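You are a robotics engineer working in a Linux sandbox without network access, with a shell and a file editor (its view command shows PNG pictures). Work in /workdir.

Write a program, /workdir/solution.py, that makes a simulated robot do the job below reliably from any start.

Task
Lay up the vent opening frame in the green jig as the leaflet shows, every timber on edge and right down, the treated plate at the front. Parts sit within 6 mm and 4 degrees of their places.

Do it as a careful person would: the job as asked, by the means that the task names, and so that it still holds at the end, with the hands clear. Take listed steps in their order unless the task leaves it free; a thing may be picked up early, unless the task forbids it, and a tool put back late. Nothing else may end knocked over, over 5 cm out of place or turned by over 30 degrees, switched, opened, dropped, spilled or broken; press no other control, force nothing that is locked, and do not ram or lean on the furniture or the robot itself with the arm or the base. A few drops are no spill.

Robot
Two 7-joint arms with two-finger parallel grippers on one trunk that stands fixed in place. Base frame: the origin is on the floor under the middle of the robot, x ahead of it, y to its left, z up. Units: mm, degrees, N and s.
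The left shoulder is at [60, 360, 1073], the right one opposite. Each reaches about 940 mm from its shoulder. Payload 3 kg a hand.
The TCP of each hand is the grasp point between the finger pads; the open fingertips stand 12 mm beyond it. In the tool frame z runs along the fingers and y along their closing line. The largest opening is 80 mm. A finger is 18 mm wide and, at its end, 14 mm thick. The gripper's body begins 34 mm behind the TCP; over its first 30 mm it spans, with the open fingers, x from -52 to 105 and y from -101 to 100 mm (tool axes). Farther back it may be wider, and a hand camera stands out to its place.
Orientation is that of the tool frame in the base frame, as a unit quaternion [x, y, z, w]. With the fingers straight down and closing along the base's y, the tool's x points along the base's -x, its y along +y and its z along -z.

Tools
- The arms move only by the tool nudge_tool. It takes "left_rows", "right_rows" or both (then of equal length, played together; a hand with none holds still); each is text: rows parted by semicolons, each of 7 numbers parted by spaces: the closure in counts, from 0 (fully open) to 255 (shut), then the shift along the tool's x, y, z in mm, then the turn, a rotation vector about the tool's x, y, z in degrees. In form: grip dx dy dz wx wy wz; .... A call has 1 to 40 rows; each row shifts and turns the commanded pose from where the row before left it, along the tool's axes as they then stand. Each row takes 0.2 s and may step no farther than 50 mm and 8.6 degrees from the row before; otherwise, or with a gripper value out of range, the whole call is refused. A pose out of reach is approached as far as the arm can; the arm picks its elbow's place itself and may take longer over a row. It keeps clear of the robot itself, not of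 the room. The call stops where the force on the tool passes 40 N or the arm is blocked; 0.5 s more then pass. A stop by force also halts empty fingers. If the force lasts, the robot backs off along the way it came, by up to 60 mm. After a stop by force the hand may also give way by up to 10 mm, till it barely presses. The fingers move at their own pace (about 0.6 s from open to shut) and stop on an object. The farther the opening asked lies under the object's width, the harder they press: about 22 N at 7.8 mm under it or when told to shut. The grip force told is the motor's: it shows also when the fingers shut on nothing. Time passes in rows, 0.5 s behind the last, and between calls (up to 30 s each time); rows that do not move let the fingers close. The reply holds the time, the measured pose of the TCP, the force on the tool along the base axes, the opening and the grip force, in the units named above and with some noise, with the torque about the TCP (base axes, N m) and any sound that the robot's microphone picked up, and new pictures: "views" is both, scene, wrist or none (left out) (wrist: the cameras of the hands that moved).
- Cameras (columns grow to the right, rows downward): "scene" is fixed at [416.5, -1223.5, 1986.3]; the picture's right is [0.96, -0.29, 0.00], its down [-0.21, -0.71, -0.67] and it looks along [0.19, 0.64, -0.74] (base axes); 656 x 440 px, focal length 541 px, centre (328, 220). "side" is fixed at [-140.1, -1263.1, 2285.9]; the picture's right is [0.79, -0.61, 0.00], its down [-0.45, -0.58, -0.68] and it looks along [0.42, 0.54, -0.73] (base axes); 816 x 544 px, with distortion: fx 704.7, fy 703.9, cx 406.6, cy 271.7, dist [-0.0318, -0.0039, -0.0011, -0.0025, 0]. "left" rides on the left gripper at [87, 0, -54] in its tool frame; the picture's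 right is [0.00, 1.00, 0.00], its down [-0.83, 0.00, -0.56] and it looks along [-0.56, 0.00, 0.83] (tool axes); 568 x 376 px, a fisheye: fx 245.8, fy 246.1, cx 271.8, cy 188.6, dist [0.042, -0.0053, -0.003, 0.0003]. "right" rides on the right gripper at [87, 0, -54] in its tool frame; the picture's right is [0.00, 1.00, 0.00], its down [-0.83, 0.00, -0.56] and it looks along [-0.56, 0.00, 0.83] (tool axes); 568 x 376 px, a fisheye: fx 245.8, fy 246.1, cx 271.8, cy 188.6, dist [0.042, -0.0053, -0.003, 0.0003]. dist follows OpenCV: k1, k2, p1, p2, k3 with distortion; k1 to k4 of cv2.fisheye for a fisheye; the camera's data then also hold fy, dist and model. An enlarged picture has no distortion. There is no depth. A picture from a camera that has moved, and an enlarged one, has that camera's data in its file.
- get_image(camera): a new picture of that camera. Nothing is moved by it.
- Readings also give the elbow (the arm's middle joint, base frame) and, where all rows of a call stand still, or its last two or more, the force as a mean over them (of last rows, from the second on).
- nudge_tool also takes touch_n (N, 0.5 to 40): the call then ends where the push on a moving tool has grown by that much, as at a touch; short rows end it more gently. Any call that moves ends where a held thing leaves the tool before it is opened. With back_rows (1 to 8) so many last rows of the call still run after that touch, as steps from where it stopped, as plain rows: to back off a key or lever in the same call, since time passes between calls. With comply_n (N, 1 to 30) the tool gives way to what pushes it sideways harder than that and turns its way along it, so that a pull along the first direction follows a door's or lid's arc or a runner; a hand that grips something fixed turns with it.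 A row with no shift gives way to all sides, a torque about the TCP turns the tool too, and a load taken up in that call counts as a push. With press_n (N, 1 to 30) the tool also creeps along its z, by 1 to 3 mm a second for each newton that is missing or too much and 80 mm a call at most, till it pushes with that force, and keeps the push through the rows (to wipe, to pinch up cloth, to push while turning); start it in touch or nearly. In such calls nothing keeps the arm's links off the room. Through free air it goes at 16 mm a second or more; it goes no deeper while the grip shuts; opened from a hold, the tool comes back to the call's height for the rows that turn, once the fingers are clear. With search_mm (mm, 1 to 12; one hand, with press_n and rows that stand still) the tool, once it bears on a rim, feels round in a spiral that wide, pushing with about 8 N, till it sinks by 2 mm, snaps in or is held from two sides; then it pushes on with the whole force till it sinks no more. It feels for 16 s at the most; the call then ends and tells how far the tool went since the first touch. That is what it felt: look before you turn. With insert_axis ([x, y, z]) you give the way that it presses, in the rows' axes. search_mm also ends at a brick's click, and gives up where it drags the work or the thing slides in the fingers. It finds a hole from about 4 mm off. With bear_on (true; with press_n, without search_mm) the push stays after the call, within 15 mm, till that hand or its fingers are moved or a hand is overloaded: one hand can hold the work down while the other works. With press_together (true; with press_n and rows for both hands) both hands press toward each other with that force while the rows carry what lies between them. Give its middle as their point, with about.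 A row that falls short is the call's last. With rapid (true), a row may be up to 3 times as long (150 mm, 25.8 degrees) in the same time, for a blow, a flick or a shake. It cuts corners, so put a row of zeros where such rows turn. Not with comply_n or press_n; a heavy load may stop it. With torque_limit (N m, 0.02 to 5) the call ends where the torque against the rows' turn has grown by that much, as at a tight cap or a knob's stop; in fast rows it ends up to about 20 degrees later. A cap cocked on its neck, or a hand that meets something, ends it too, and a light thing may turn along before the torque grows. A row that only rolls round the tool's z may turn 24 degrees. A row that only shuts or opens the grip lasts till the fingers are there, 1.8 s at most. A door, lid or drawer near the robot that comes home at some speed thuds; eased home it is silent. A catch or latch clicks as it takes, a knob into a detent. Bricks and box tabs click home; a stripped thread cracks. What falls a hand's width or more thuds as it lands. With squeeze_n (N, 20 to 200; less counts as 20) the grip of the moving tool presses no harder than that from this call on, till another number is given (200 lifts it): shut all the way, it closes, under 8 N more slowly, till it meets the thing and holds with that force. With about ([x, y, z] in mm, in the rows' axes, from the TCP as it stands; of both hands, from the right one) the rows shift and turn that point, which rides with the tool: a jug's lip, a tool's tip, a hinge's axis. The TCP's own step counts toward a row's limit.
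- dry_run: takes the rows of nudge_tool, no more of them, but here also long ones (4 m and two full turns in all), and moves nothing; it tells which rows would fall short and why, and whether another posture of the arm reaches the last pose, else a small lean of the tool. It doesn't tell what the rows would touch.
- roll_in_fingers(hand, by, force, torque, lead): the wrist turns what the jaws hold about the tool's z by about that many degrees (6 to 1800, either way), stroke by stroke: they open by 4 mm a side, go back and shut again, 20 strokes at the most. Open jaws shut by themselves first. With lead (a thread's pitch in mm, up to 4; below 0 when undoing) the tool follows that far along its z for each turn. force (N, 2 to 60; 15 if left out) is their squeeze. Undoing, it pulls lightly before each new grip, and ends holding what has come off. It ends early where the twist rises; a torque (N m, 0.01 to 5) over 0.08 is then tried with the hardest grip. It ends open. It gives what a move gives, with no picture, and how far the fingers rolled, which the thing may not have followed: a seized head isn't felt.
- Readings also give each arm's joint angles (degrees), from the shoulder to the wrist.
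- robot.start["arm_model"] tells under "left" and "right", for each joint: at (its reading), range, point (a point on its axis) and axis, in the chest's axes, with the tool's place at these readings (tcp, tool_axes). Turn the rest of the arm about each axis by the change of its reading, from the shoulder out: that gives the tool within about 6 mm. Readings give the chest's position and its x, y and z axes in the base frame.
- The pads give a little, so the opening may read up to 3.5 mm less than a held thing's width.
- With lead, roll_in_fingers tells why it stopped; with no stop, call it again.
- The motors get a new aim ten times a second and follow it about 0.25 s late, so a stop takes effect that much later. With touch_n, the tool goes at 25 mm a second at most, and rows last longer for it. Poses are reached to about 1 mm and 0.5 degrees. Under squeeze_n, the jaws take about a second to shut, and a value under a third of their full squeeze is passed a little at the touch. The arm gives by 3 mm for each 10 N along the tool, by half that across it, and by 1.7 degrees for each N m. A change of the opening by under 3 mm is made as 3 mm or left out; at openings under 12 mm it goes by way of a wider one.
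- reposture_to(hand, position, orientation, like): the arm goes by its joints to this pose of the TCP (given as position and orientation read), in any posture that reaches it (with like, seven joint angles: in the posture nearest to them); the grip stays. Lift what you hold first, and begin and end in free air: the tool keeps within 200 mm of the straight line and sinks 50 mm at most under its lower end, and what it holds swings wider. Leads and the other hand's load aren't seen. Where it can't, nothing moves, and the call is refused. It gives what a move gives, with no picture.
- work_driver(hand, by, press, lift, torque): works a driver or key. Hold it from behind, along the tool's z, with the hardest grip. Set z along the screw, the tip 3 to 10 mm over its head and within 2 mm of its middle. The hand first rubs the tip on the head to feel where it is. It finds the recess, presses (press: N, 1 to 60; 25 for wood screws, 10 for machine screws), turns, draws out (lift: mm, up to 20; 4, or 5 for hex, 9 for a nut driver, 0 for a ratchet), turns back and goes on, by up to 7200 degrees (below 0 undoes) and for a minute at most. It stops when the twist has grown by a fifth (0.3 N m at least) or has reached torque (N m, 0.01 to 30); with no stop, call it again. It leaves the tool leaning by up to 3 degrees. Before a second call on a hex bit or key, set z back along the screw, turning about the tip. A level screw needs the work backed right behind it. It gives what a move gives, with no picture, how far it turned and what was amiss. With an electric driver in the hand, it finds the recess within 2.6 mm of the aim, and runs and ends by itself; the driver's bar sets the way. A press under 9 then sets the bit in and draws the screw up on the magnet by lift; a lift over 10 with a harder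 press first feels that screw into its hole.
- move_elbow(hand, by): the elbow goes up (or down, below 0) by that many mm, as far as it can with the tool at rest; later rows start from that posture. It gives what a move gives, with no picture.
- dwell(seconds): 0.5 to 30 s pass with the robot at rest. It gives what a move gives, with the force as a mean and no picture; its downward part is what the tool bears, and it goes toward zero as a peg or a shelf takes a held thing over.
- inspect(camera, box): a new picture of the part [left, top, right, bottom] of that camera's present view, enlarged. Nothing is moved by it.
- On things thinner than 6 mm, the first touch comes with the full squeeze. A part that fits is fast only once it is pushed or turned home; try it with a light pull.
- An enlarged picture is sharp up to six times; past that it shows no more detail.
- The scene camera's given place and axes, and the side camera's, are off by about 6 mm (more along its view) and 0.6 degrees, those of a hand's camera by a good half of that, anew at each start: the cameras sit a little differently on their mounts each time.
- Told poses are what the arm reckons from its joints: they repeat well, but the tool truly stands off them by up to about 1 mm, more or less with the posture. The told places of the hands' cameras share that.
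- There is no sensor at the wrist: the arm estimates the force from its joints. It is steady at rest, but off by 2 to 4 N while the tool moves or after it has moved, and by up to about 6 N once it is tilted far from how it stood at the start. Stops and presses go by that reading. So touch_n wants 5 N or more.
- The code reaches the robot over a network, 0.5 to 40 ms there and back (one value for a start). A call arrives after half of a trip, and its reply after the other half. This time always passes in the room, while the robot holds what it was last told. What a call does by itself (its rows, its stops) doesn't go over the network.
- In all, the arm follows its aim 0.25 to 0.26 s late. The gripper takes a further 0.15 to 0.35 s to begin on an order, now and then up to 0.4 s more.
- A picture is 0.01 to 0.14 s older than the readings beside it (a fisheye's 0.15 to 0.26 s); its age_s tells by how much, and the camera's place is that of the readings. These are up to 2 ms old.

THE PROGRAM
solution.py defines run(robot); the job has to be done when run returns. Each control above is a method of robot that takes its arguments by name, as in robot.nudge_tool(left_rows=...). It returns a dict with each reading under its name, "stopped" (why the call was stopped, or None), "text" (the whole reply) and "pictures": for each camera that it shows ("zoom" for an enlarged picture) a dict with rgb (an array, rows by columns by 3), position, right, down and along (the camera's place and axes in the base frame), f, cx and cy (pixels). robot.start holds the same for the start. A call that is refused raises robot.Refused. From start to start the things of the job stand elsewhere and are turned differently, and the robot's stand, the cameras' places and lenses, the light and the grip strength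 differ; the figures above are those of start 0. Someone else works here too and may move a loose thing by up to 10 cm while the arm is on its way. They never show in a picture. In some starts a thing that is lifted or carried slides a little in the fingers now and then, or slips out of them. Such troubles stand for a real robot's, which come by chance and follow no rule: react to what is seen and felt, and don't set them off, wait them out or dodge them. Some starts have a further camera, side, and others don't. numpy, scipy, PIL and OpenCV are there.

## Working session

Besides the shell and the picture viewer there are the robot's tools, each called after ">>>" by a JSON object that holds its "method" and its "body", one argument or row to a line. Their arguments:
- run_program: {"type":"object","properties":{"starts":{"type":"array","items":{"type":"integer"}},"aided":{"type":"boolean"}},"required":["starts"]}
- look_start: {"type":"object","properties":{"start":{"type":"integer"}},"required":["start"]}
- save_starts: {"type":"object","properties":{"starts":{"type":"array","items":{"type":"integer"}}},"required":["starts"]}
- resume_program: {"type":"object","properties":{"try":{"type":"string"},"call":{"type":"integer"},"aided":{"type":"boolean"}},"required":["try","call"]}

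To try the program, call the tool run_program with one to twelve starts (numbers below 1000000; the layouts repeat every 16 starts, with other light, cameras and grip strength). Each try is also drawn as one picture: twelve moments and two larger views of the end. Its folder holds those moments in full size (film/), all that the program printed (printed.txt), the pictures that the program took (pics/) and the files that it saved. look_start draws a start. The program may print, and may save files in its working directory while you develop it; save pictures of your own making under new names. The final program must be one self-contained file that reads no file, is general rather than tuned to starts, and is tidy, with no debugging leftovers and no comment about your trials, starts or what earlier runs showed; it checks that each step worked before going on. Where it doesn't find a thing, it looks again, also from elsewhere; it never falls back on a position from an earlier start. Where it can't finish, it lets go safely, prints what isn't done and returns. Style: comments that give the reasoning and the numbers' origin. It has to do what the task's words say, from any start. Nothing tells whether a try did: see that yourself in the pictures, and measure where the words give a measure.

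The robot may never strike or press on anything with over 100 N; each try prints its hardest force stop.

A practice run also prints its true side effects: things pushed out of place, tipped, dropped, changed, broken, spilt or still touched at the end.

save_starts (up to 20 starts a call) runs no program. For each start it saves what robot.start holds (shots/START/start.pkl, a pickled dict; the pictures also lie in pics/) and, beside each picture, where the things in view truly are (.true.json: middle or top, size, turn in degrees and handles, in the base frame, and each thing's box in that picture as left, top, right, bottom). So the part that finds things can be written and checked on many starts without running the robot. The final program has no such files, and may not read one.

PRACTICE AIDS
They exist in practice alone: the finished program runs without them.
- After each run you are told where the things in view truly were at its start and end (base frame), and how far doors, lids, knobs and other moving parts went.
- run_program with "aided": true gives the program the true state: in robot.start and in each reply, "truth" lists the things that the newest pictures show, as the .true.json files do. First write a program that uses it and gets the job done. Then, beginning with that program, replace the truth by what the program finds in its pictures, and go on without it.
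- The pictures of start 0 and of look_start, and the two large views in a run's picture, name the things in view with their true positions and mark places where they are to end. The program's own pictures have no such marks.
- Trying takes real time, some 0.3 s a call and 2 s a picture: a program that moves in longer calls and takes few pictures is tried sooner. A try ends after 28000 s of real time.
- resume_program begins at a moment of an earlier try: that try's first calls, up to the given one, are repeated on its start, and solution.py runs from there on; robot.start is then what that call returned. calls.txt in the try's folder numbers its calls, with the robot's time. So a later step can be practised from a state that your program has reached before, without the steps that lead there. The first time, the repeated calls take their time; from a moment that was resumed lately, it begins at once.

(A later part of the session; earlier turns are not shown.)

```bash
cd /workdir; cat src/a_base.py src/b_boxes.py src/c_view.py
```

```text
"""Lays up the vent opening frame in the green jig.

The leaflet's order is: both plates, king studs, headers, jack studs, cripples, sill.
Every joint has 1 mm of play, so each hand first calibrates its camera against the jig.
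From then on all places are in the jig's frame: origin in the middle of its floor, x toward
the top plate, y to the left, z up. Units are mm, degrees and N.
"""
import collections
import functools
import itertools

import cv2
import numpy as np
from scipy.spatial.transform import Rotation

# ---------------------------------------------------------------- the work

THICK, HIGH = 38.0, 89.0        # section of a 2x4 on edge
WEIGHT = 0.0154                 # N for each mm of length: a plate weighs 7.4 N
CHAMFER = 3.0                   # eased edges along the grain
LENGTH = {"sole plate": 482.0, "top plate": 482.0, "king stud": 284.0, "header": 404.0,
          "jack stud": 206.0, "cripple": 70.0, "sill": 326.0}

# The jig, as measured with the hand cameras and by touch: an 18 mm board that carries a
# 20 mm fence and three blocks, all 38 mm high. Rows are x from, x to, y from, y to.
RIM, BENCH = 38.0, -18.0
INSIDE = np.array([182.0, 242.0])
JIG_PARTS = [(-202, -182, -242, 242), (182, 202, -242, 242), (-202, 202, 242, 262),
             (-202, 202, -262, -242), (-32, 64, -163, 163), (-142, -72, 20, 124),
             (-142, -72, -124, -20)]
JIG_BEVEL = 1.5
BOARD = np.array([214.0, 274.0])

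# ---------------------------------------------------------------- the robot

TIP = 12.2                      # fingertips beyond the TCP
SHOULDER = {"left": (60.0, 360.0, 1073.0), "right": (60.0, -360.0, 1073.0)}
# From the arm model: the wrist lies 207 mm behind the TCP and 88 mm beside the tool's axis,
# and at most 719 mm from the shoulder. The last joint turns from -209 to 119 degrees.
WRIST_BACK, WRIST_SIDE, WRIST_NEAR, WRIST_REACH = 207.0, 88.0, 260.0, 711.0
LAST_JOINT = (-195.0, 105.0)
POSTURE = [0, 0, 0, 120, 0, 60, 0]     # elbow up, with the turning joints in mid-range
PARKING = {"left": (470.0, 590.0, 1200.0), "right": (470.0, -590.0, 1200.0)}
X, Y, Z = np.eye(3)
DOWN = np.diag([-1.0, 1.0, -1.0])   # fingers down, closing along y, camera toward the robot


def unit(v):
    return v / (np.linalg.norm(v, axis=-1, keepdims=True) + 1e-12)


def turn(axis, degrees):
    return cv2.Rodrigues(np.radians(degrees) * np.asarray(axis, float))[0]


def turn_of(matrix):
    """The rotation vector of a matrix, in degrees."""
    return Rotation.from_matrix(matrix).as_rotvec(degrees=True)


def lattice(xs, ys, zs):
    return np.array(list(itertools.product(xs, ys, zs)), float)


class Pose:
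    """A rigid transform: a place p and axes R (as columns)."""

    def __init__(self, p=(0, 0, 0), R=np.eye(3)):
        self.p, self.R = np.array(p, float), np.array(R, float)

    def __matmul__(self, other):
        return Pose(self.p + self.R @ other.p, self.R @ other.R)

    def inv(self):
        return Pose(-self.p @ self.R, self.R.T)

    def apply(self, points):
        return np.asarray(points, float) @ self.R.T + self.p

    def local(self, points):
        return (np.asarray(points, float) - self.p) @ self.R

    def shifted(self, by):
        return Pose(self.p + by, self.R)

    def nudged(self, step):
        """Moved by a shift (mm) and a turn (degrees), both along its own axes."""
        return self @ Pose(step[:3], turn(step[3:], 1.0))

    def turned(self, axis, degrees, about):
        R = turn(axis, degrees)
        return Pose(about + R @ (self.p - about), R @ self.R)

    def heading(self):
        return np.degrees(np.arctan2(self.R[1, 0], self.R[0, 0]))


# The hand camera's nominal mount in the tool frame: it looks 34.2 degrees off the fingers.
MOUNT = Pose((87, 0, -54), turn(Y, -34.2) @ turn(Z, 90))


# ---------------------------------------------------------------- boxes

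CORNERS = lattice((-1, 1), (-1, 1), (-1, 1))


class Box:
    """A cuboid. A timber's x runs along its length, y through it and z up its height."""

    def __init__(self, pose, half, kind=None):
        self.pose, self.half, self.kind = pose, np.array(half, float), kind

    @staticmethod
    def spanning(x0, x1, y0, y1, z0, z1):
        low, high = np.array([x0, y0, z0], float), np.array([x1, y1, z1], float)
        return Box(Pose((low + high) / 2), abs(high - low) / 2)

    @staticmethod
    def timber(kind, pose=Pose()):
        return Box(pose, (LENGTH[kind] / 2, THICK / 2, HIGH / 2), kind)

    def at(self, pose):
        return Box(pose, self.half, self.kind)

    def shifted(self, by):
        return self.at(self.pose.shifted(by))

    def corners(self):
        return self.pose.apply(CORNERS * self.half)

    def heights(self):
        z = self.corners()[:, 2]
        return z.min(), z.max()

    def extent(self, way):
        """Its size along a direction."""
        return 2 * abs(way @ self.pose.R) @ self.half

    def level(self):
        """Whether one of its faces lies level, within half a degree."""
        return abs(self.pose.R[2]).max() > np.cos(np.radians(0.5))

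    def tilt(self):
        return np.degrees(np.arccos(min(1.0, abs(self.pose.R[2, 2]))))


def stacked(boxes):
    return (np.array([b.pose.p for b in boxes]), np.array([b.pose.R for b in boxes]),
            np.array([b.half for b in boxes]))


def clearance(these, those):
    """For two stacks of boxes, the gap between each pair; below 0 they overlap.

    It is the widest gap along any of the 15 axes that can separate two cuboids. For pairs
    that are well apart along x, y or z, that distance will do.
    """
    (pa, Ra, ha), (pb, Rb, hb) = these, those
    wide_a, wide_b = (abs(Ra) @ ha[..., None])[..., 0], (abs(Rb) @ hb[..., None])[..., 0]
    gap = (abs(pb - pa[:, None]) - wide_a[:, None] - wide_b).max(-1)
    i, j = np.nonzero(gap < 35)
    a, b = Ra[i].transpose(0, 2, 1), Rb[j].transpose(0, 2, 1)
    axes = unit(np.concatenate([a, b, np.cross(a[:, :, None], b[:, None]).reshape(-1, 9, 3)], 1))
    apart = (abs(axes @ (pb[j] - pa[i])[..., None])
             - abs(axes @ Ra[i]) @ ha[i, :, None] - abs(axes @ Rb[j]) @ hb[j, :, None])
    gap[i, j] = np.where((axes ** 2).sum(-1) > 0.99, apart[..., 0], -np.inf).max(-1, initial=-np.inf)
    return gap


def gaps(these, those):
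    return clearance(stacked(these), stacked(those))


def distances(points, boxes):
    """How far each point is from the nearest of the boxes."""
    p, R, half = stacked(boxes)
    return (abs((points - p[:, None]) @ R) - half[:, None]).max(-1).min(0)


def hidden(points, eye, boxes, margin=1.5, skip=0.02):
    """Which points have one of the boxes between them and the eye.

    The first part of the way is skipped, so that a box that merely touches doesn't hide.
    """
    if not boxes:
        return np.zeros(len(points), bool)
    p, R, half = stacked(boxes)
    start = (points[None] - p[:, None]) @ R
    ray = (eye - points) @ R + 1e-9
    near, far = (-half[:, None] - margin - start) / ray, (half[:, None] + margin - start) / ray
    enter, leave = np.minimum(near, far).max(-1), np.maximum(near, far).min(-1)
    return (np.maximum(enter, skip) < np.minimum(leave, 1.0)).any(0)


JIG = [Box.spanning(*part, 0, RIM) for part in JIG_PARTS]
BASE = Box.spanning(-BOARD[0], BOARD[0], -BOARD[1], BOARD[1], BENCH, 0)
TABLE = Box.spanning(-2000, 2000, -2000, 2000, BENCH - 200, BENCH)
FIXED = JIG + [BASE, TABLE]

# ---------------------------------------------------------------- pictures

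# Parts of the fisheye picture to have enlarged, which also takes the distortion out.
WIDE, CLOSE = [100, 0, 444, 300], [130, 20, 414, 304]
TURNS = 12                      # edge directions told apart when searching


class View:
    """An enlarged picture of a hand camera, and where in the jig's frame it was taken."""

    def __init__(self, picture, tcp, opening, frame=Pose(), error=np.zeros(6)):
        axes = np.array([picture["right"], picture["down"], picture["along"]]).T
        axes = Rotation.from_matrix(axes).as_matrix()
        # The camera's place is reckoned from the TCP, so that eye and hand share their errors.
        self.told = Pose(tcp + axes @ MOUNT.R.T @ MOUNT.p, axes)
        self.f, self.centre = picture["f"], np.array([picture["cx"], picture["cy"]])
        # In the logarithm an edge is as strong in the hand's shadow as in the light.
        self.log = np.log(cv2.GaussianBlur(picture["rgb"].astype(np.float32), (0, 0), 0.7) + 12)
        self.free = self.past_gripper(opening, MOUNT.nudged(error))
        self.place(frame, error)
        self.maps = None

    def place(self, frame, error):
        self.camera = frame.inv() @ self.told.nudged(error)

    def past_gripper(self, opening, mount):
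        """The pixels that show neither the fingers nor the gripper's body."""
        free = np.ones(self.log.shape[:2], np.uint8)
        for side in (-1, 1):
            finger = [(x, side * (opening / 2 + y), z) for x in (-11, 12)
                      for y, z in ((-1, 13), (16, 13), (-1, -10), (2, -45), (34, -45))]
            outline = self.project(finger, mount).astype(np.int32)
            cv2.fillConvexPoly(free, cv2.convexHull(outline), 0)
        free[int(self.centre[1] + 0.68 * self.f):] = 0      # the body, 34 degrees off the axis
        return cv2.erode(free, np.ones((7, 7)), borderValue=0)

    def project(self, points, camera=None):
        q = (camera or self.camera).local(points)
        return q[..., :2] / np.maximum(q[..., 2:], 1.0) * self.f + self.centre

    def rays(self, pixels):
        flat = (pixels - self.centre) / self.f
        return np.concatenate([flat, np.ones_like(flat[..., :1])], -1) @ self.camera.R.T

    def index(self, pixels):
        last = np.array(self.free.shape[::-1]) - 1
        column, row = np.moveaxis(np.clip(pixels + 0.5, 0, last).astype(int), -1, 0)
        return row, column

    def shows(self, points, blockers=()):
        return (self.free[self.index(self.project(points))] > 0) & ~hidden(
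            points, self.camera.p, blockers)

    def colours(self, pixels):
        grid = pixels.reshape(len(pixels), -1, 2).astype(np.float32)
        found = cv2.remap(self.log, grid, None, cv2.INTER_LINEAR, borderMode=cv2.BORDER_REPLICATE)
        return found.reshape(*pixels.shape[:-1], 3)

    def slopes(self, points, along, span):
        """The colour's slope across edges through the points, at offsets up to span pixels.

        Returns the edges' pixels and normals, the offsets, and the slopes at these.
        """
        pixels = self.project(points)
        tangent = unit(self.project(points + along) - pixels)
        normal = tangent[:, ::-1] * (1, -1)
        offsets = np.linspace(-span - 1, span + 1, int(4 * span) + 5)
        line = pixels[:, None] + offsets[:, None] * normal[:, None]
        profile = np.mean([self.colours(line + k * tangent[:, None]) for k in range(-4, 5, 2)], 0)
        return pixels, normal, offsets[2:-2], (profile[:, 4:] - profile[:, :-4]) / 2

    def edge_maps(self):
        """For each of TURNS directions, how surely (0 to 1) an edge passes each pixel."""
        if self.maps is None:
            gx, gy = (cv2.Sobel(self.log, -1, *d) / 8 for d in ((1, 0), (0, 1)))
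            xx, xy, yy = (cv2.GaussianBlur(g.sum(-1), (0, 0), 1.0)
                          for g in (gx * gx, gx * gy, gy * gy))
            power = np.hypot(xx - yy, 2 * xy)
            direction = np.arctan2(2 * xy, xx - yy) / 2 + np.pi / 2
            sure = power / (power + 2 * FAINT ** 2 + 0.5 * cv2.GaussianBlur(power, (0, 0), 2.5))
            self.maps = np.array([
                cv2.dilate(sure * np.cos(direction - k * np.pi / TURNS) ** 16, np.ones((3, 3)))
                for k in range(TURNS)], np.float32)
        return self.maps

    def support(self, points, along):
        """How surely edges pass the points in these directions, and which are in view."""
        pixels = self.project(points)
        step = self.project(points + along) - pixels
        k = np.rint(np.arctan2(step[..., 1], step[..., 0]) * TURNS / np.pi).astype(int) % TURNS
        row, column = self.index(pixels)
        return self.edge_maps()[k, row, column], self.free[row, column] > 0


FAINT = 0.05                    # slope of the log colour per pixel that the grain reaches


def peaks(offsets, strength):
    """The place and height of each row's best peak; those near the middle are preferred."""
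    rows = np.arange(len(strength))
    weighted = strength * np.exp(-0.7 * (offsets / offsets[-1]) ** 2)
    inner = strength[:, 1:-1]
    crest = (inner >= strength[:, :-2]) & (inner >= strength[:, 2:])
    k = (weighted[:, 1:-1] * crest).argmax(1) + 1
    before, top, after = (strength[rows, k + i] for i in (-1, 0, 1))
    shift = np.clip((before - after) / (2 * (before - 2 * top + after) - 1e-9), -1, 1)
    return offsets[k] + shift * (offsets[1] - offsets[0]), top * crest[rows, k - 1]


def robust_fit(residuals, start, scale, stiffness):
    """Least squares that discounts residuals beyond scale; stiffness holds weak unknowns."""
    x = np.array(start, float)
    for _ in range(4):
        r = residuals(x)
        J = np.array([(residuals(x + 0.05 * e) - r) / 0.05 for e in np.eye(len(x))]).T
        weighted = J.T / (1 + (r / scale) ** 2)
        hold = np.diag(np.broadcast_to(stiffness, x.shape))
        x -= np.linalg.solve(weighted @ J + hold, weighted @ r + hold @ (x - start))
    return x


# ---------------------------------------------------------------- finding the jig

def spot_jig(view, heights):
    """The jig's frame within some mm, from its blue-green parts; None if it isn't in view."""
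    step = 4.0
    best, frame = 0.45, None    # the jig itself matches by 0.7 and more
    xs, ys = np.arange(-212, 213, step), np.arange(-272, 273, step)
    pattern = np.zeros((len(xs), len(ys)), np.float32)
    for x0, x1, y0, y1 in JIG_PARTS:
        pattern[np.ix_((xs > x0) & (xs < x1), (ys > y0) & (ys < y1))] = 1
    span = np.arange(-500, 501, step)
    grid = np.stack(np.meshgrid(span, span, [RIM], indexing="ij"), -1)[:, :, 0]
    ray = view.rays(np.array(view.free.shape[::-1]) / 2)
    for height, heading in itertools.product(heights, range(-30, 31, 2)):
        middle = view.camera.p + ray * (height - view.camera.p[2]) / ray[2]
        plane = Pose(middle, turn(Z, heading))
        pixels = view.project(plane.apply(grid))
        red, green, blue = np.moveaxis(view.colours(pixels), -1, 0)
        painted = ((green > red + 0.1) & (blue > red - 0.05)).astype(np.float32)
        painted[view.free[view.index(pixels)] == 0] = pattern.mean()
        _, match, _, (j, i) = cv2.minMaxLoc(
            cv2.matchTemplate(painted, pattern, cv2.TM_CCOEFF_NORMED))
        if match > best:
            best, frame = match, plane @ Pose((span[i] - xs[0], span[j] - ys[0], 0))
    return frame


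def jig_edges(eye):
    """Points on the outlines of the green parts as seen from eye, with outward normals.

    A side that faces the eye ends on the floor; one that doesn't, at its bevelled top.
    """
    points, outward = [], []
    for part, axis, side in itertools.product(JIG, (0, 1), (-1, 1)):
        along, out = np.eye(3)[axis], side * np.eye(3)[1 - axis]
        reach = part.half[axis] - 8
        edge = part.pose.p + out * part.half + np.outer(np.arange(-reach, reach, 8), along)
        inside = (abs(edge[0, :2]) <= INSIDE + 1).all()
        facing = (eye - edge[0]) @ out / eye[2]
        if part.half[axis] < 15 or 0 < facing < 0.08 or (facing > 0 and not inside):
            continue
        if facing > 0:
            edge[:, 2] = 0
        else:
            edge[:, 2] = RIM
            edge += JIG_BEVEL * (unit(out - facing * Z) - out - Z)
        clear = ~hidden(edge + out, eye, [b for b in JIG if b is not part])
        points.append(edge[clear])
        outward.append(np.tile(out, (clear.sum(), 1)))
    return np.concatenate(points), np.concatenate(outward)


def calibrate(views, frame, height_known):
    """Fits the jig's frame and the camera's mounting error to the jig's edges in the views.

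    Returns both, with the median miss in pixels. The camera's height on the hand and the
    jig's height can hardly be told apart, so one of them is held.
    """
    def settle(x):
        moved = frame.nudged([*x[:3], 0, 0, x[3]])
        for view in views:
            view.place(moved, x[4:10])
        return moved

    def residuals(x):
        settle(x)
        # Glare makes bright areas bleed over dark ones by the same amount at every edge.
        return np.concatenate([((view.project(points) - pixels) * normal).sum(1) + x[10]
                               for view, points, pixels, normal in found])

    x = np.zeros(11)
    stiffness = [1e-4, 1e-4, 1e6 if height_known else 1e-4, 1e-4] + [0.05] * 3 + [1.0] * 4
    for span in (12, 8, 5, 3, 2):
        settle(x)
        found = []
        for view in views:
            points, out = jig_edges(view.camera.p)
            pixels, normal, offsets, slopes = view.slopes(points, np.cross(out, Z), span)
            # The paint has the least red, so red rises outward.
            sign = np.sign(((view.project(points + out) - pixels) * normal).sum(1))[:, None]
            red = np.exp(view.colours(pixels[:, None] + offsets[:, None] * normal[:, None]))[..., 0]
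            shift, height = peaks(offsets, slopes[..., 0] * sign * np.sqrt(red / 100))
            good = view.shows(points) & (height > FAINT)
            found.append((view, points[good], (pixels + shift[:, None] * normal)[good],
                          (normal * sign)[good]))
        x = robust_fit(residuals, x, span / 4, stiffness)
    return settle(x), x[4:10], np.median(abs(residuals(x)))



def find_leaflet(views):
    """A box round the leaflet, an A3 sheet that leans back by 30 degrees behind the jig.

    Its outline is where paper, which has much blue in it, meets wood, which has little.
    """
    half, lean = np.array([210.0, 148.0]), Pose(R=turn(Y, 30)) @ Pose((0, 0, 148))
    rim = [(u, -1) for u in np.linspace(-0.95, 0.95, 12)]
    rim += [(u, v) for u in (-1, 1) for v in np.linspace(-0.9, 0.9, 8)]
    best = np.array([320.0, 50.0, 0.0])
    for steps, band in (((20, 25, 5), 20), ((4, 5, 1), 8)):
        inner, outer = (lean.apply(np.insert(rim * (half + b), 0, 0, 1)) for b in (-band, band))
        places = best + np.array(list(itertools.product(range(-7, 8), repeat=3))) * steps
        turned = Rotation.from_euler("z", -places[:, 2], degrees=True).as_matrix()
        feet = np.insert(places[:, None, :2], 2, BENCH, 2)
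        score = 0.0
        for view in views:
            paper, wood = (view.index(view.project(p @ turned + feet)) for p in (inner, outer))
            step = np.clip(view.log[paper][..., 2] - view.log[wood][..., 2], -0.3, 0.3)
            white = np.ptp(view.log[paper], axis=-1) < 0.25
            score = score + (np.minimum(step, 0.3 * white) * view.free[paper] * view.free[wood]).sum(1)
        best = places[score.argmax()]
    sheet = Pose((*best[:2], BENCH), turn(Z, best[2])) @ lean
    return Box(sheet @ Pose((30, 0, 0)), (38, *(half + 10)))
```

```bash
cd /workdir; cat src/d_timbers.py
```

```text
# ---------------------------------------------------------------- finding timbers

CLEAR = 0.25                    # least clarity of a timber's edges for it to count as seen


@functools.lru_cache(None)
def outline(kind, most=16):
    """Points along a timber's 12 edges, in its own frame; at most so many on each.

    With them come the edge's direction, the normals of its two faces and its chamfer.
    A cripple is a short length of 2x4 with its grain, and so its chamfers, upright.
    """
    half, grain, rows = Box.timber(kind).half, 2 if kind == "cripple" else 0, []
    for axis, s, t in itertools.product(range(3), (-1, 1), (-1, 1)):
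        along, one, other = np.roll(np.eye(3), -axis, 0) * [[1], [s], [t]]
        reach = half[axis] - 7
        for u in np.linspace(-reach, reach, int(np.clip(reach / 7 * most / 16, most / 4, most))):
            rows.append([(one + other) * half + u * along, along, one, other,
                         np.full(3, CHAMFER * (axis == grain))])
    return np.array(rows).transpose(1, 0, 2)


def evidence(kind, p, R, views, blockers=(), only=slice(None)):
    """For each pose (p, R): the support that the views give each edge point, and its weight.

    The edges round the upper face count most: the others are often shaded or covered.
    """
    points, along, one, other, chamfer = (a[only] for a in outline(kind))
    turned = R.transpose(0, 2, 1)
    points = (points - 0.4 * chamfer * (one + other)) @ turned + p[:, None]
    along, one, other = along @ turned, one @ turned, other @ turned
    total, count = 0.0, 0.0
    for view in views:
        sight = view.camera.p - points
        support, seen = view.support(points, along)
        seen &= ((sight * one).sum(-1) > 0) | ((sight * other).sum(-1) > 0)
        if blockers:
            # An edge that already belongs to a blocker can't be counted again.
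            covered = hidden(points.reshape(-1, 3), view.camera.p, blockers, margin=3, skip=0)
            seen &= ~covered.reshape(seen.shape)
        total, count = total + support * seen, count + seen
    upper = np.maximum(one[..., 2], other[..., 2]) > 0.6
    return total / np.maximum(count, 1), np.minimum(count, 2) * np.where(upper, 0.5, 0.15)


def log_odds(support):
    """An edge that is seen speaks for a pose, and one that is missing strongly against it."""
    return np.log((support + 0.1) / 0.4)


def merit(kind, p, R, views, blockers=()):
    support, weight = evidence(kind, p, R, views, blockers)
    _, along, *_ = outline(kind)
    # The ends alone tell the kinds apart, so they weigh more than their length.
    stretch = np.where(along[:, 0] > 0, LENGTH[kind] / (along[:, 0] > 0).sum() * 4, 20.0)
    return (log_odds(support) * weight * stretch).sum(-1)


def refine(timber, views, blockers=(), spans=(6, 4, 2.5), free=(0, 1, 2, 3, 4, 5), most=16):
    """Moves the timber till its edges lie on those in the views.

    Only the free ones of its six motions are fitted. Also returns the clarity (0 to 1) of
    the faintest of the four edges round its upper face; three of them must be in view.
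    """
    points, along, one, other, chamfer = outline(timber.kind, most)
    pose, basis = timber.pose, np.eye(6)[list(free)]
    for span in spans:
        found, hits, looks = [], np.zeros(len(points)), np.zeros(len(points))
        upper = np.maximum(one @ pose.R[2], other @ pose.R[2]) > 0.6
        for view in views:
            sight = unit(pose.local(view.camera.p) - points)
            first, second = (sight * one).sum(1, keepdims=True), (sight * other).sum(1, keepdims=True)
            # A chamfer has two edges. Both are looked for together, if both can be seen.
            a, b = points - chamfer * other, points - chamfer * one
            bevel = first + second > 0
            a, b = np.where(bevel | (first > 0), a, b), np.where(bevel | (second > 0), b, a)
            seen = (np.maximum(first, second)[:, 0] > 0.03) & view.shows(pose.apply(a), blockers)
            if not seen.any():
                continue
            way = along[seen] @ pose.R.T
            pixels, normal, offsets, slopes = view.slopes(pose.apply(a[seen]), way, span)
            twin = view.slopes(pose.apply(b[seen]), way, span)[3]
            strength = sum(np.sqrt(np.linalg.norm(s, axis=-1)) for s in (slopes, twin)) / 2
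            shift, height = peaks(offsets, strength)
            sure = height ** 4 / (height ** 4 + FAINT ** 2)
            hits[seen] += sure
            looks[seen] += 1
            found.append((view, a[seen], pixels + shift[:, None] * normal,
                          normal * (sure * np.where(upper[seen], 1.0, 0.5))[:, None]))
        if not found:
            return timber, 0.0

        def residuals(x):
            moved = pose.nudged(x @ basis)
            return np.concatenate([((view.project(moved.apply(a)) - pixels) * normal).sum(1)
                                   for view, a, pixels, normal in found])

        pose = pose.nudged(robust_fit(residuals, np.zeros(len(basis)), span / 4, 0.1) @ basis)
    axis = abs(pose.R[2]).argmax()
    face = (one + other)[:, axis] * pose.R[2, axis] > 0
    edges = [face & ((one + other) @ way > 0) for i in range(3) if i != axis
             for way in (np.eye(3)[i], -np.eye(3)[i])]
    clarities = [hits[edge].sum() / looks[edge].sum() for edge in edges if looks[edge].sum() > 1]
    return timber.at(pose), min(clarities) if len(clarities) > 2 else 0.0


def straight_edges(views, region):
    """The straight edges within the region that several views agree on, best first.

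    An edge in one view spans a plane; two such planes meet in a line, which the other
    views must bear out. Each comes as its two end points.
    """
    fans = []
    for view in views:
        gray = np.clip((view.log[..., 1:].mean(-1) - 2.5) * 80, 0, 255).astype(np.uint8)
        ends = cv2.createLineSegmentDetector(cv2.LSD_REFINE_STD, 0.8, 0.6, 1.0).detect(gray)[0]
        ends = np.zeros((0, 2, 2)) if ends is None else ends.reshape(-1, 2, 2)
        long = np.linalg.norm(ends[:, 0] - ends[:, 1], axis=1) > 22
        fans.append(unit(view.rays(ends[long & (view.free[view.index(ends.mean(1))] > 0)])))
    lines = []
    for (one, rays), (other, others) in itertools.permutations(zip(views, fans), 2):
        normals = unit(np.cross(others[:, 0], others[:, 1]))
        depth = (normals @ (other.camera.p - one.camera.p)) / (rays @ normals.T + 1e-9)
        ends = one.camera.p + depth.transpose(0, 2, 1)[..., None] * rays[:, None]
        sight = unit(ends.mean(2) - other.camera.p)
        within = (sight[..., None, :] * others).sum(-1).min(-1) > (others[:, 0] * others[:, 1]).sum(-1)
        across = abs(unit(np.cross(rays[:, 0], rays[:, 1])) @ normals.T) < np.cos(np.radians(6))
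        inside = (abs(region.pose.local(ends)) < region.half).all((-1, -2))
        level = abs(unit(ends[:, :, 1] - ends[:, :, 0])[..., 2]) < 0.7
        lines.append(ends[within & across & inside & level])
    lines = np.concatenate(lines)
    way = lines[:, 1:] - lines[:, :1]
    points = lines[:, :1] + np.linspace(0, 1, 10)[:, None] * way
    agreed = sum((support - 0.4) * seen for support, seen in
                 (view.support(points, unit(way)) for view in views)).mean(1)
    worth = agreed * np.sqrt(np.linalg.norm(way[:, 0], axis=1))
    kept = []
    while len(kept) < 150 and len(worth) and worth.max() > 1.5:
        start, end = lines[worth.argmax()]
        kept.append((start, end))
        beside = np.linalg.norm(np.cross(lines - start, unit(end - start)), axis=-1).max(1)
        apart = np.linalg.norm(lines.mean(1) - (start + end) / 2, axis=1)
        worth[(beside < 6) & (apart < np.linalg.norm(end - start) / 2 + 10)] = 0
    return kept


def guesses(kind, start, end, views):
    """The best poses of a timber that has this line as one of its edges."""
    half, way, middle = Box.timber(kind).half, unit(end - start), (start + end) / 2
    side = unit(np.cross(Z, way))
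    rolls = np.array([turn(way, a) for a in range(0, 360, 5)]) @ np.array([way, side, np.cross(way, side)]).T
    for axis in (0, 2) if kind == "cripple" else (0,):
        if np.linalg.norm(end - start) > 2 * half[axis] + 25:
            continue
        R = np.tile(np.roll(rolls, axis, 2), (2, 1, 1))
        corner = np.repeat(np.roll([[0, 1, 1], [0, -1, 1]], axis, 1), len(rolls), 0) * (half - 1)
        p = middle - (R @ corner[..., None])[..., 0]
        points, along, *_ = outline(kind)
        near = (along[:, axis] > 0) & (abs(points[:, axis]) < 60)
        support, weight = evidence(kind, p, R, views, only=near)
        score = ((support - 0.3) * weight).sum(1)
        score[p[:, 2] - abs(R[:, 2]) @ half < BENCH - 10] = -np.inf
        score[::18] *= 1.2      # most timbers end up on a face
        for _ in range(3):
            k = score.argmax()
            if score[k] > 0:
                slid = p[k] + np.outer(np.arange(-half[axis], half[axis], 3.0), way)
                merits = merit(kind, slid, np.tile(R[k], (len(slid), 1, 1)), views)
                yield merits.max(), Pose(slid[merits.argmax()], R[k])
            score[np.linalg.norm(p - p[k], axis=1) < 15] = -np.inf


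def by_outline(kinds, views, region, rest, up):
    """Guesses at timbers that lie level at the height rest, with their axis number up upright.

    The edges of all views are laid over each other in the plane of the upper face, and
    its rectangle is tried at every place and heading.
    """
    step, depth = 2.0, Box.timber("cripple").half[up]
    size = int(2 * np.linalg.norm(region.half[:2]) / step)
    span = (np.arange(size) - size / 2) * step
    grid = np.stack(np.meshgrid(span, span, [rest + 2 * depth]), -1)[:, :, 0]
    inside = (abs(grid[..., :2]) < region.half[:2]).all(-1)
    origin = np.append(region.pose.p[:2], 0)
    odds = np.zeros((TURNS, size, size), np.float32)
    for k in range(TURNS):
        seen = [view.support(grid[inside] + origin, turn(Z, 180 * k / TURNS) @ X) for view in views]
        count = sum(free for _, free in seen)
        support = sum(support * free for support, free in seen) / np.maximum(count, 1)
        odds[k][inside] = log_odds(support) * np.minimum(count, 2)
    axes = np.roll(np.eye(3), 2 - up, 0)
    hits = []
    for heading in range(180):
        warp = cv2.getRotationMatrix2D((size / 2, size / 2), heading, 1)
        ways = [cv2.warpAffine(odds[round(a * TURNS / 180) % TURNS], warp, (size, size))
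                for a in (heading, heading + 90)]
        for kind in set(kinds):
            half = np.rint((axes @ Box.timber(kind).half - 1)[:2] / step).astype(int)
            score = 0.0
            for i, way in enumerate(ways):
                window = np.where(np.arange(2) == i, 2 * half[i] - 3, 1)
                # As in merit, a short side counts for at least 80 mm.
                side = cv2.blur(way, tuple(window.tolist())) * max(half[i], 20)
                score = score + np.roll(side, half[1 - i], i) + np.roll(side, -half[1 - i], i)
            for _ in range(3):
                _, best, _, (u, v) = cv2.minMaxLoc(score)
                cv2.circle(score, (u, v), 12, 0, -1)
                R = turn(Z, heading)
                hits.append((best, kind, Pose(origin + R @ (span[u], span[v], rest + depth), R @ axes)))
    return distinct(hits, 8)


def distinct(hits, most):
    """Of (score, kind, pose): for each kind, the best that aren't nearly the same place."""
    kept = {}
    for score, kind, pose in sorted(hits, key=lambda hit: -hit[0]):
        guess, others = Box.timber(kind, pose), kept.setdefault(kind, [])
        if score > 0 and len(others) < most and gaps([guess], FIXED).min() > -9 and not any(
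                same_place(guess, other, 12) for other in others):
            others.append(guess)
    return [guess for others in kept.values() for guess in others]


def by_edges(kinds, views, region, known):
    """Guesses at timbers that lie anyhow, from their straight edges."""
    return distinct([(score, kind, pose) for a, b in straight_edges(views, region)
                     if gaps([Box(Pose((a + b) / 2), (0, 0, 0))], JIG + known).min() > 2
                     for kind in set(kinds) for score, pose in guesses(kind, a, b, views)
                     if gaps([Box.timber(kind, pose)], FIXED + known).min() > -9], 30)


def same_place(one, other, tolerance):
    apart = np.linalg.norm(one.corners()[:, None] - other.corners(), axis=-1)
    return apart.min(1).max() < tolerance


def levelled(timber, solids):
    """The timber turned square onto its lowest face, at rest on what is under it."""
    R = timber.pose.R
    axis = abs(R[2]).argmax()
    up = R[:, axis] * np.sign(R[2, axis])
    square = turn(unit(np.cross(up, Z)), np.degrees(np.arccos(min(up[2], 1.0)))) @ R
    # The upper face is what was seen best, so its middle stays where it is.
    top = timber.pose.p + up * timber.half[axis]
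    levels = [b.heights()[1] + 2 * timber.half[axis] for b in solids]
    top[2] = min(levels, key=lambda z: abs(z - top[2]))
    return timber.at(Pose(top - Z * timber.half[axis], square)), axis


def fits(guess, views, known):
    """The guess fitted freely and, if it is nearly level, also fitted as lying level."""
    free = refine(guess, views, JIG + known)[0] if not guess.level() else guess
    yield free
    level, axis = levelled(free, FIXED + known)
    if abs(free.pose.R[2]).max() > np.cos(np.radians(20)) and same_place(free, level, 30):
        yield refine(level, views, JIG + known, free=[(axis + 1) % 3, (axis + 2) % 3, axis + 3])[0]


def choose(candidates, kinds, views, known):
    """The best supported set of candidates that can all be there at once, and at rest."""
    # Treated wood has a greenness of 0.12 and more, plain wood of 0.04 at the most.
    treated = {timber: greenness(timber, views) > 0.08 for timber in candidates}

    def worth(timber, others):
        gap = gaps([timber], FIXED + others)[0]
        level = timber.level()
        if gap.min() < -5 or treated[timber] != (timber.kind == "sole plate"):
            return 0.0
        borne = (gap < 5).sum() >= (1 if level else 2)
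        return merit(timber.kind, timber.pose.p[None], timber.pose.R[None], views,
                     JIG + others)[0] * (1.0 if level else 0.9) * (1.0 if borne else 0.6)

    def greedy(power):
        found, total, rest = [], 0.0, candidates
        while True:
            taken = [t.kind for t in found]
            rest = [t for t in rest if taken.count(t.kind) < kinds.count(t.kind)]
            worths = np.array([worth(t, known + found) for t in rest])
            # A clear outline earns 0.7 for each mm of its length, one made of other edges 0.2.
            sizes = np.array([2 * LENGTH[t.kind] + 180 for t in rest])
            ranks = worths / sizes ** power * (worths > 0.25 * sizes)
            if not ranks.any():
                return total, found
            found.append(rest.pop(ranks.argmax()))
            found[-1].score = worths[ranks.argmax()]
            total += worths[ranks.argmax()]

    # Longest first may join two timbers into one; clearest first may take a part for the whole.
    return max(greedy(0), greedy(1), key=lambda result: result[0])[1]


def search(kinds, views, region, known, fallen, hunches=()):
    """Finds timbers of these kinds in the region: standing on the bench or, if fallen, anyhow."""
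    hunches = [*hunches, *by_outline(kinds, views, region, BENCH, 2)]
    if fallen:
        hunches += by_edges(kinds, views, region, known)
    return choose([t for guess in hunches for t in fits(guess, views, known)], kinds, views, known)


def greenness(timber, views):
    """How much green stands out on the timber's upper face, whatever the light's warmth."""
    axis = abs(timber.pose.R[2]).argmax()
    points = np.outer(np.linspace(-0.8, 0.8, 15) * timber.half[0], X)
    points[:, axis] = timber.half[axis] * np.sign(timber.pose.R[2, axis])
    points = timber.pose.apply(points)
    colours = np.concatenate([v.colours(v.project(points))[v.shows(points)] for v in views])
    return np.median(colours @ (-0.5, 1, -0.5)) if len(colours) else 0.0


def in_fingers(held, view, pushed):
    """Where a held timber sits now, from a view in the tool's frame, and how well that fits.

    The pads fix its side faces, so it can only have swung between them, or slid down, or
    up if it was pushed. This shows in the width and taper of its top face, which is some
    50 mm from the camera.
    """
    points, along, one, other, chamfer = outline(held.kind, 64)
    top = (np.maximum(one[:, 2], other[:, 2]) > 0) & (abs(points[:, 0]) < 150)
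    upward = one[:, 2:] > 0
    outer = (points - chamfer * np.where(upward, one, other))[top]
    inner = (points - chamfer * np.where(upward, other, one))[top]
    down = -held.pose.R[:, 2]

    def best(slides, swings, skews):
        # A little sideways play takes up what is left of the camera's mounting error.
        shifts = (np.outer(slides, down)[:, None] + np.outer(np.arange(-0.9, 1, 0.3), Y)).reshape(-1, 1, 3)
        found = []
        for swing, skew in itertools.product(swings, skews):
            swung = Pose(R=turn(Y, swing) @ turn(down, skew)) @ held.pose
            way = along[top] @ swung.R.T
            outline_seen, seen = view.support(swung.apply(outer) + shifts, way)
            chamfer_seen, _ = view.support(swung.apply(inner) + shifts, way)
            scores = ((2 * outline_seen + chamfer_seen) * seen).sum(1) / (3 * seen.sum(1) + 30)
            k = scores.argmax()
            found.append((scores[k] * (1 - abs(swing) / 60), shifts[k, 0] @ down, swing))
        return max(found)

    _, slide, swing = best(np.arange(-8 if pushed else -1, 24, 0.5), np.arange(-15, 15.1, 0.5), [0])
    score, slide, swing = best(slide + np.arange(-2, 2.1, 0.25), swing + np.arange(-2, 2.1, 0.2),
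                               np.arange(-0.6, 0.7, 0.2))
    return held.at((Pose(R=turn(Y, swing)) @ held.pose).shifted(slide * down)), score
```

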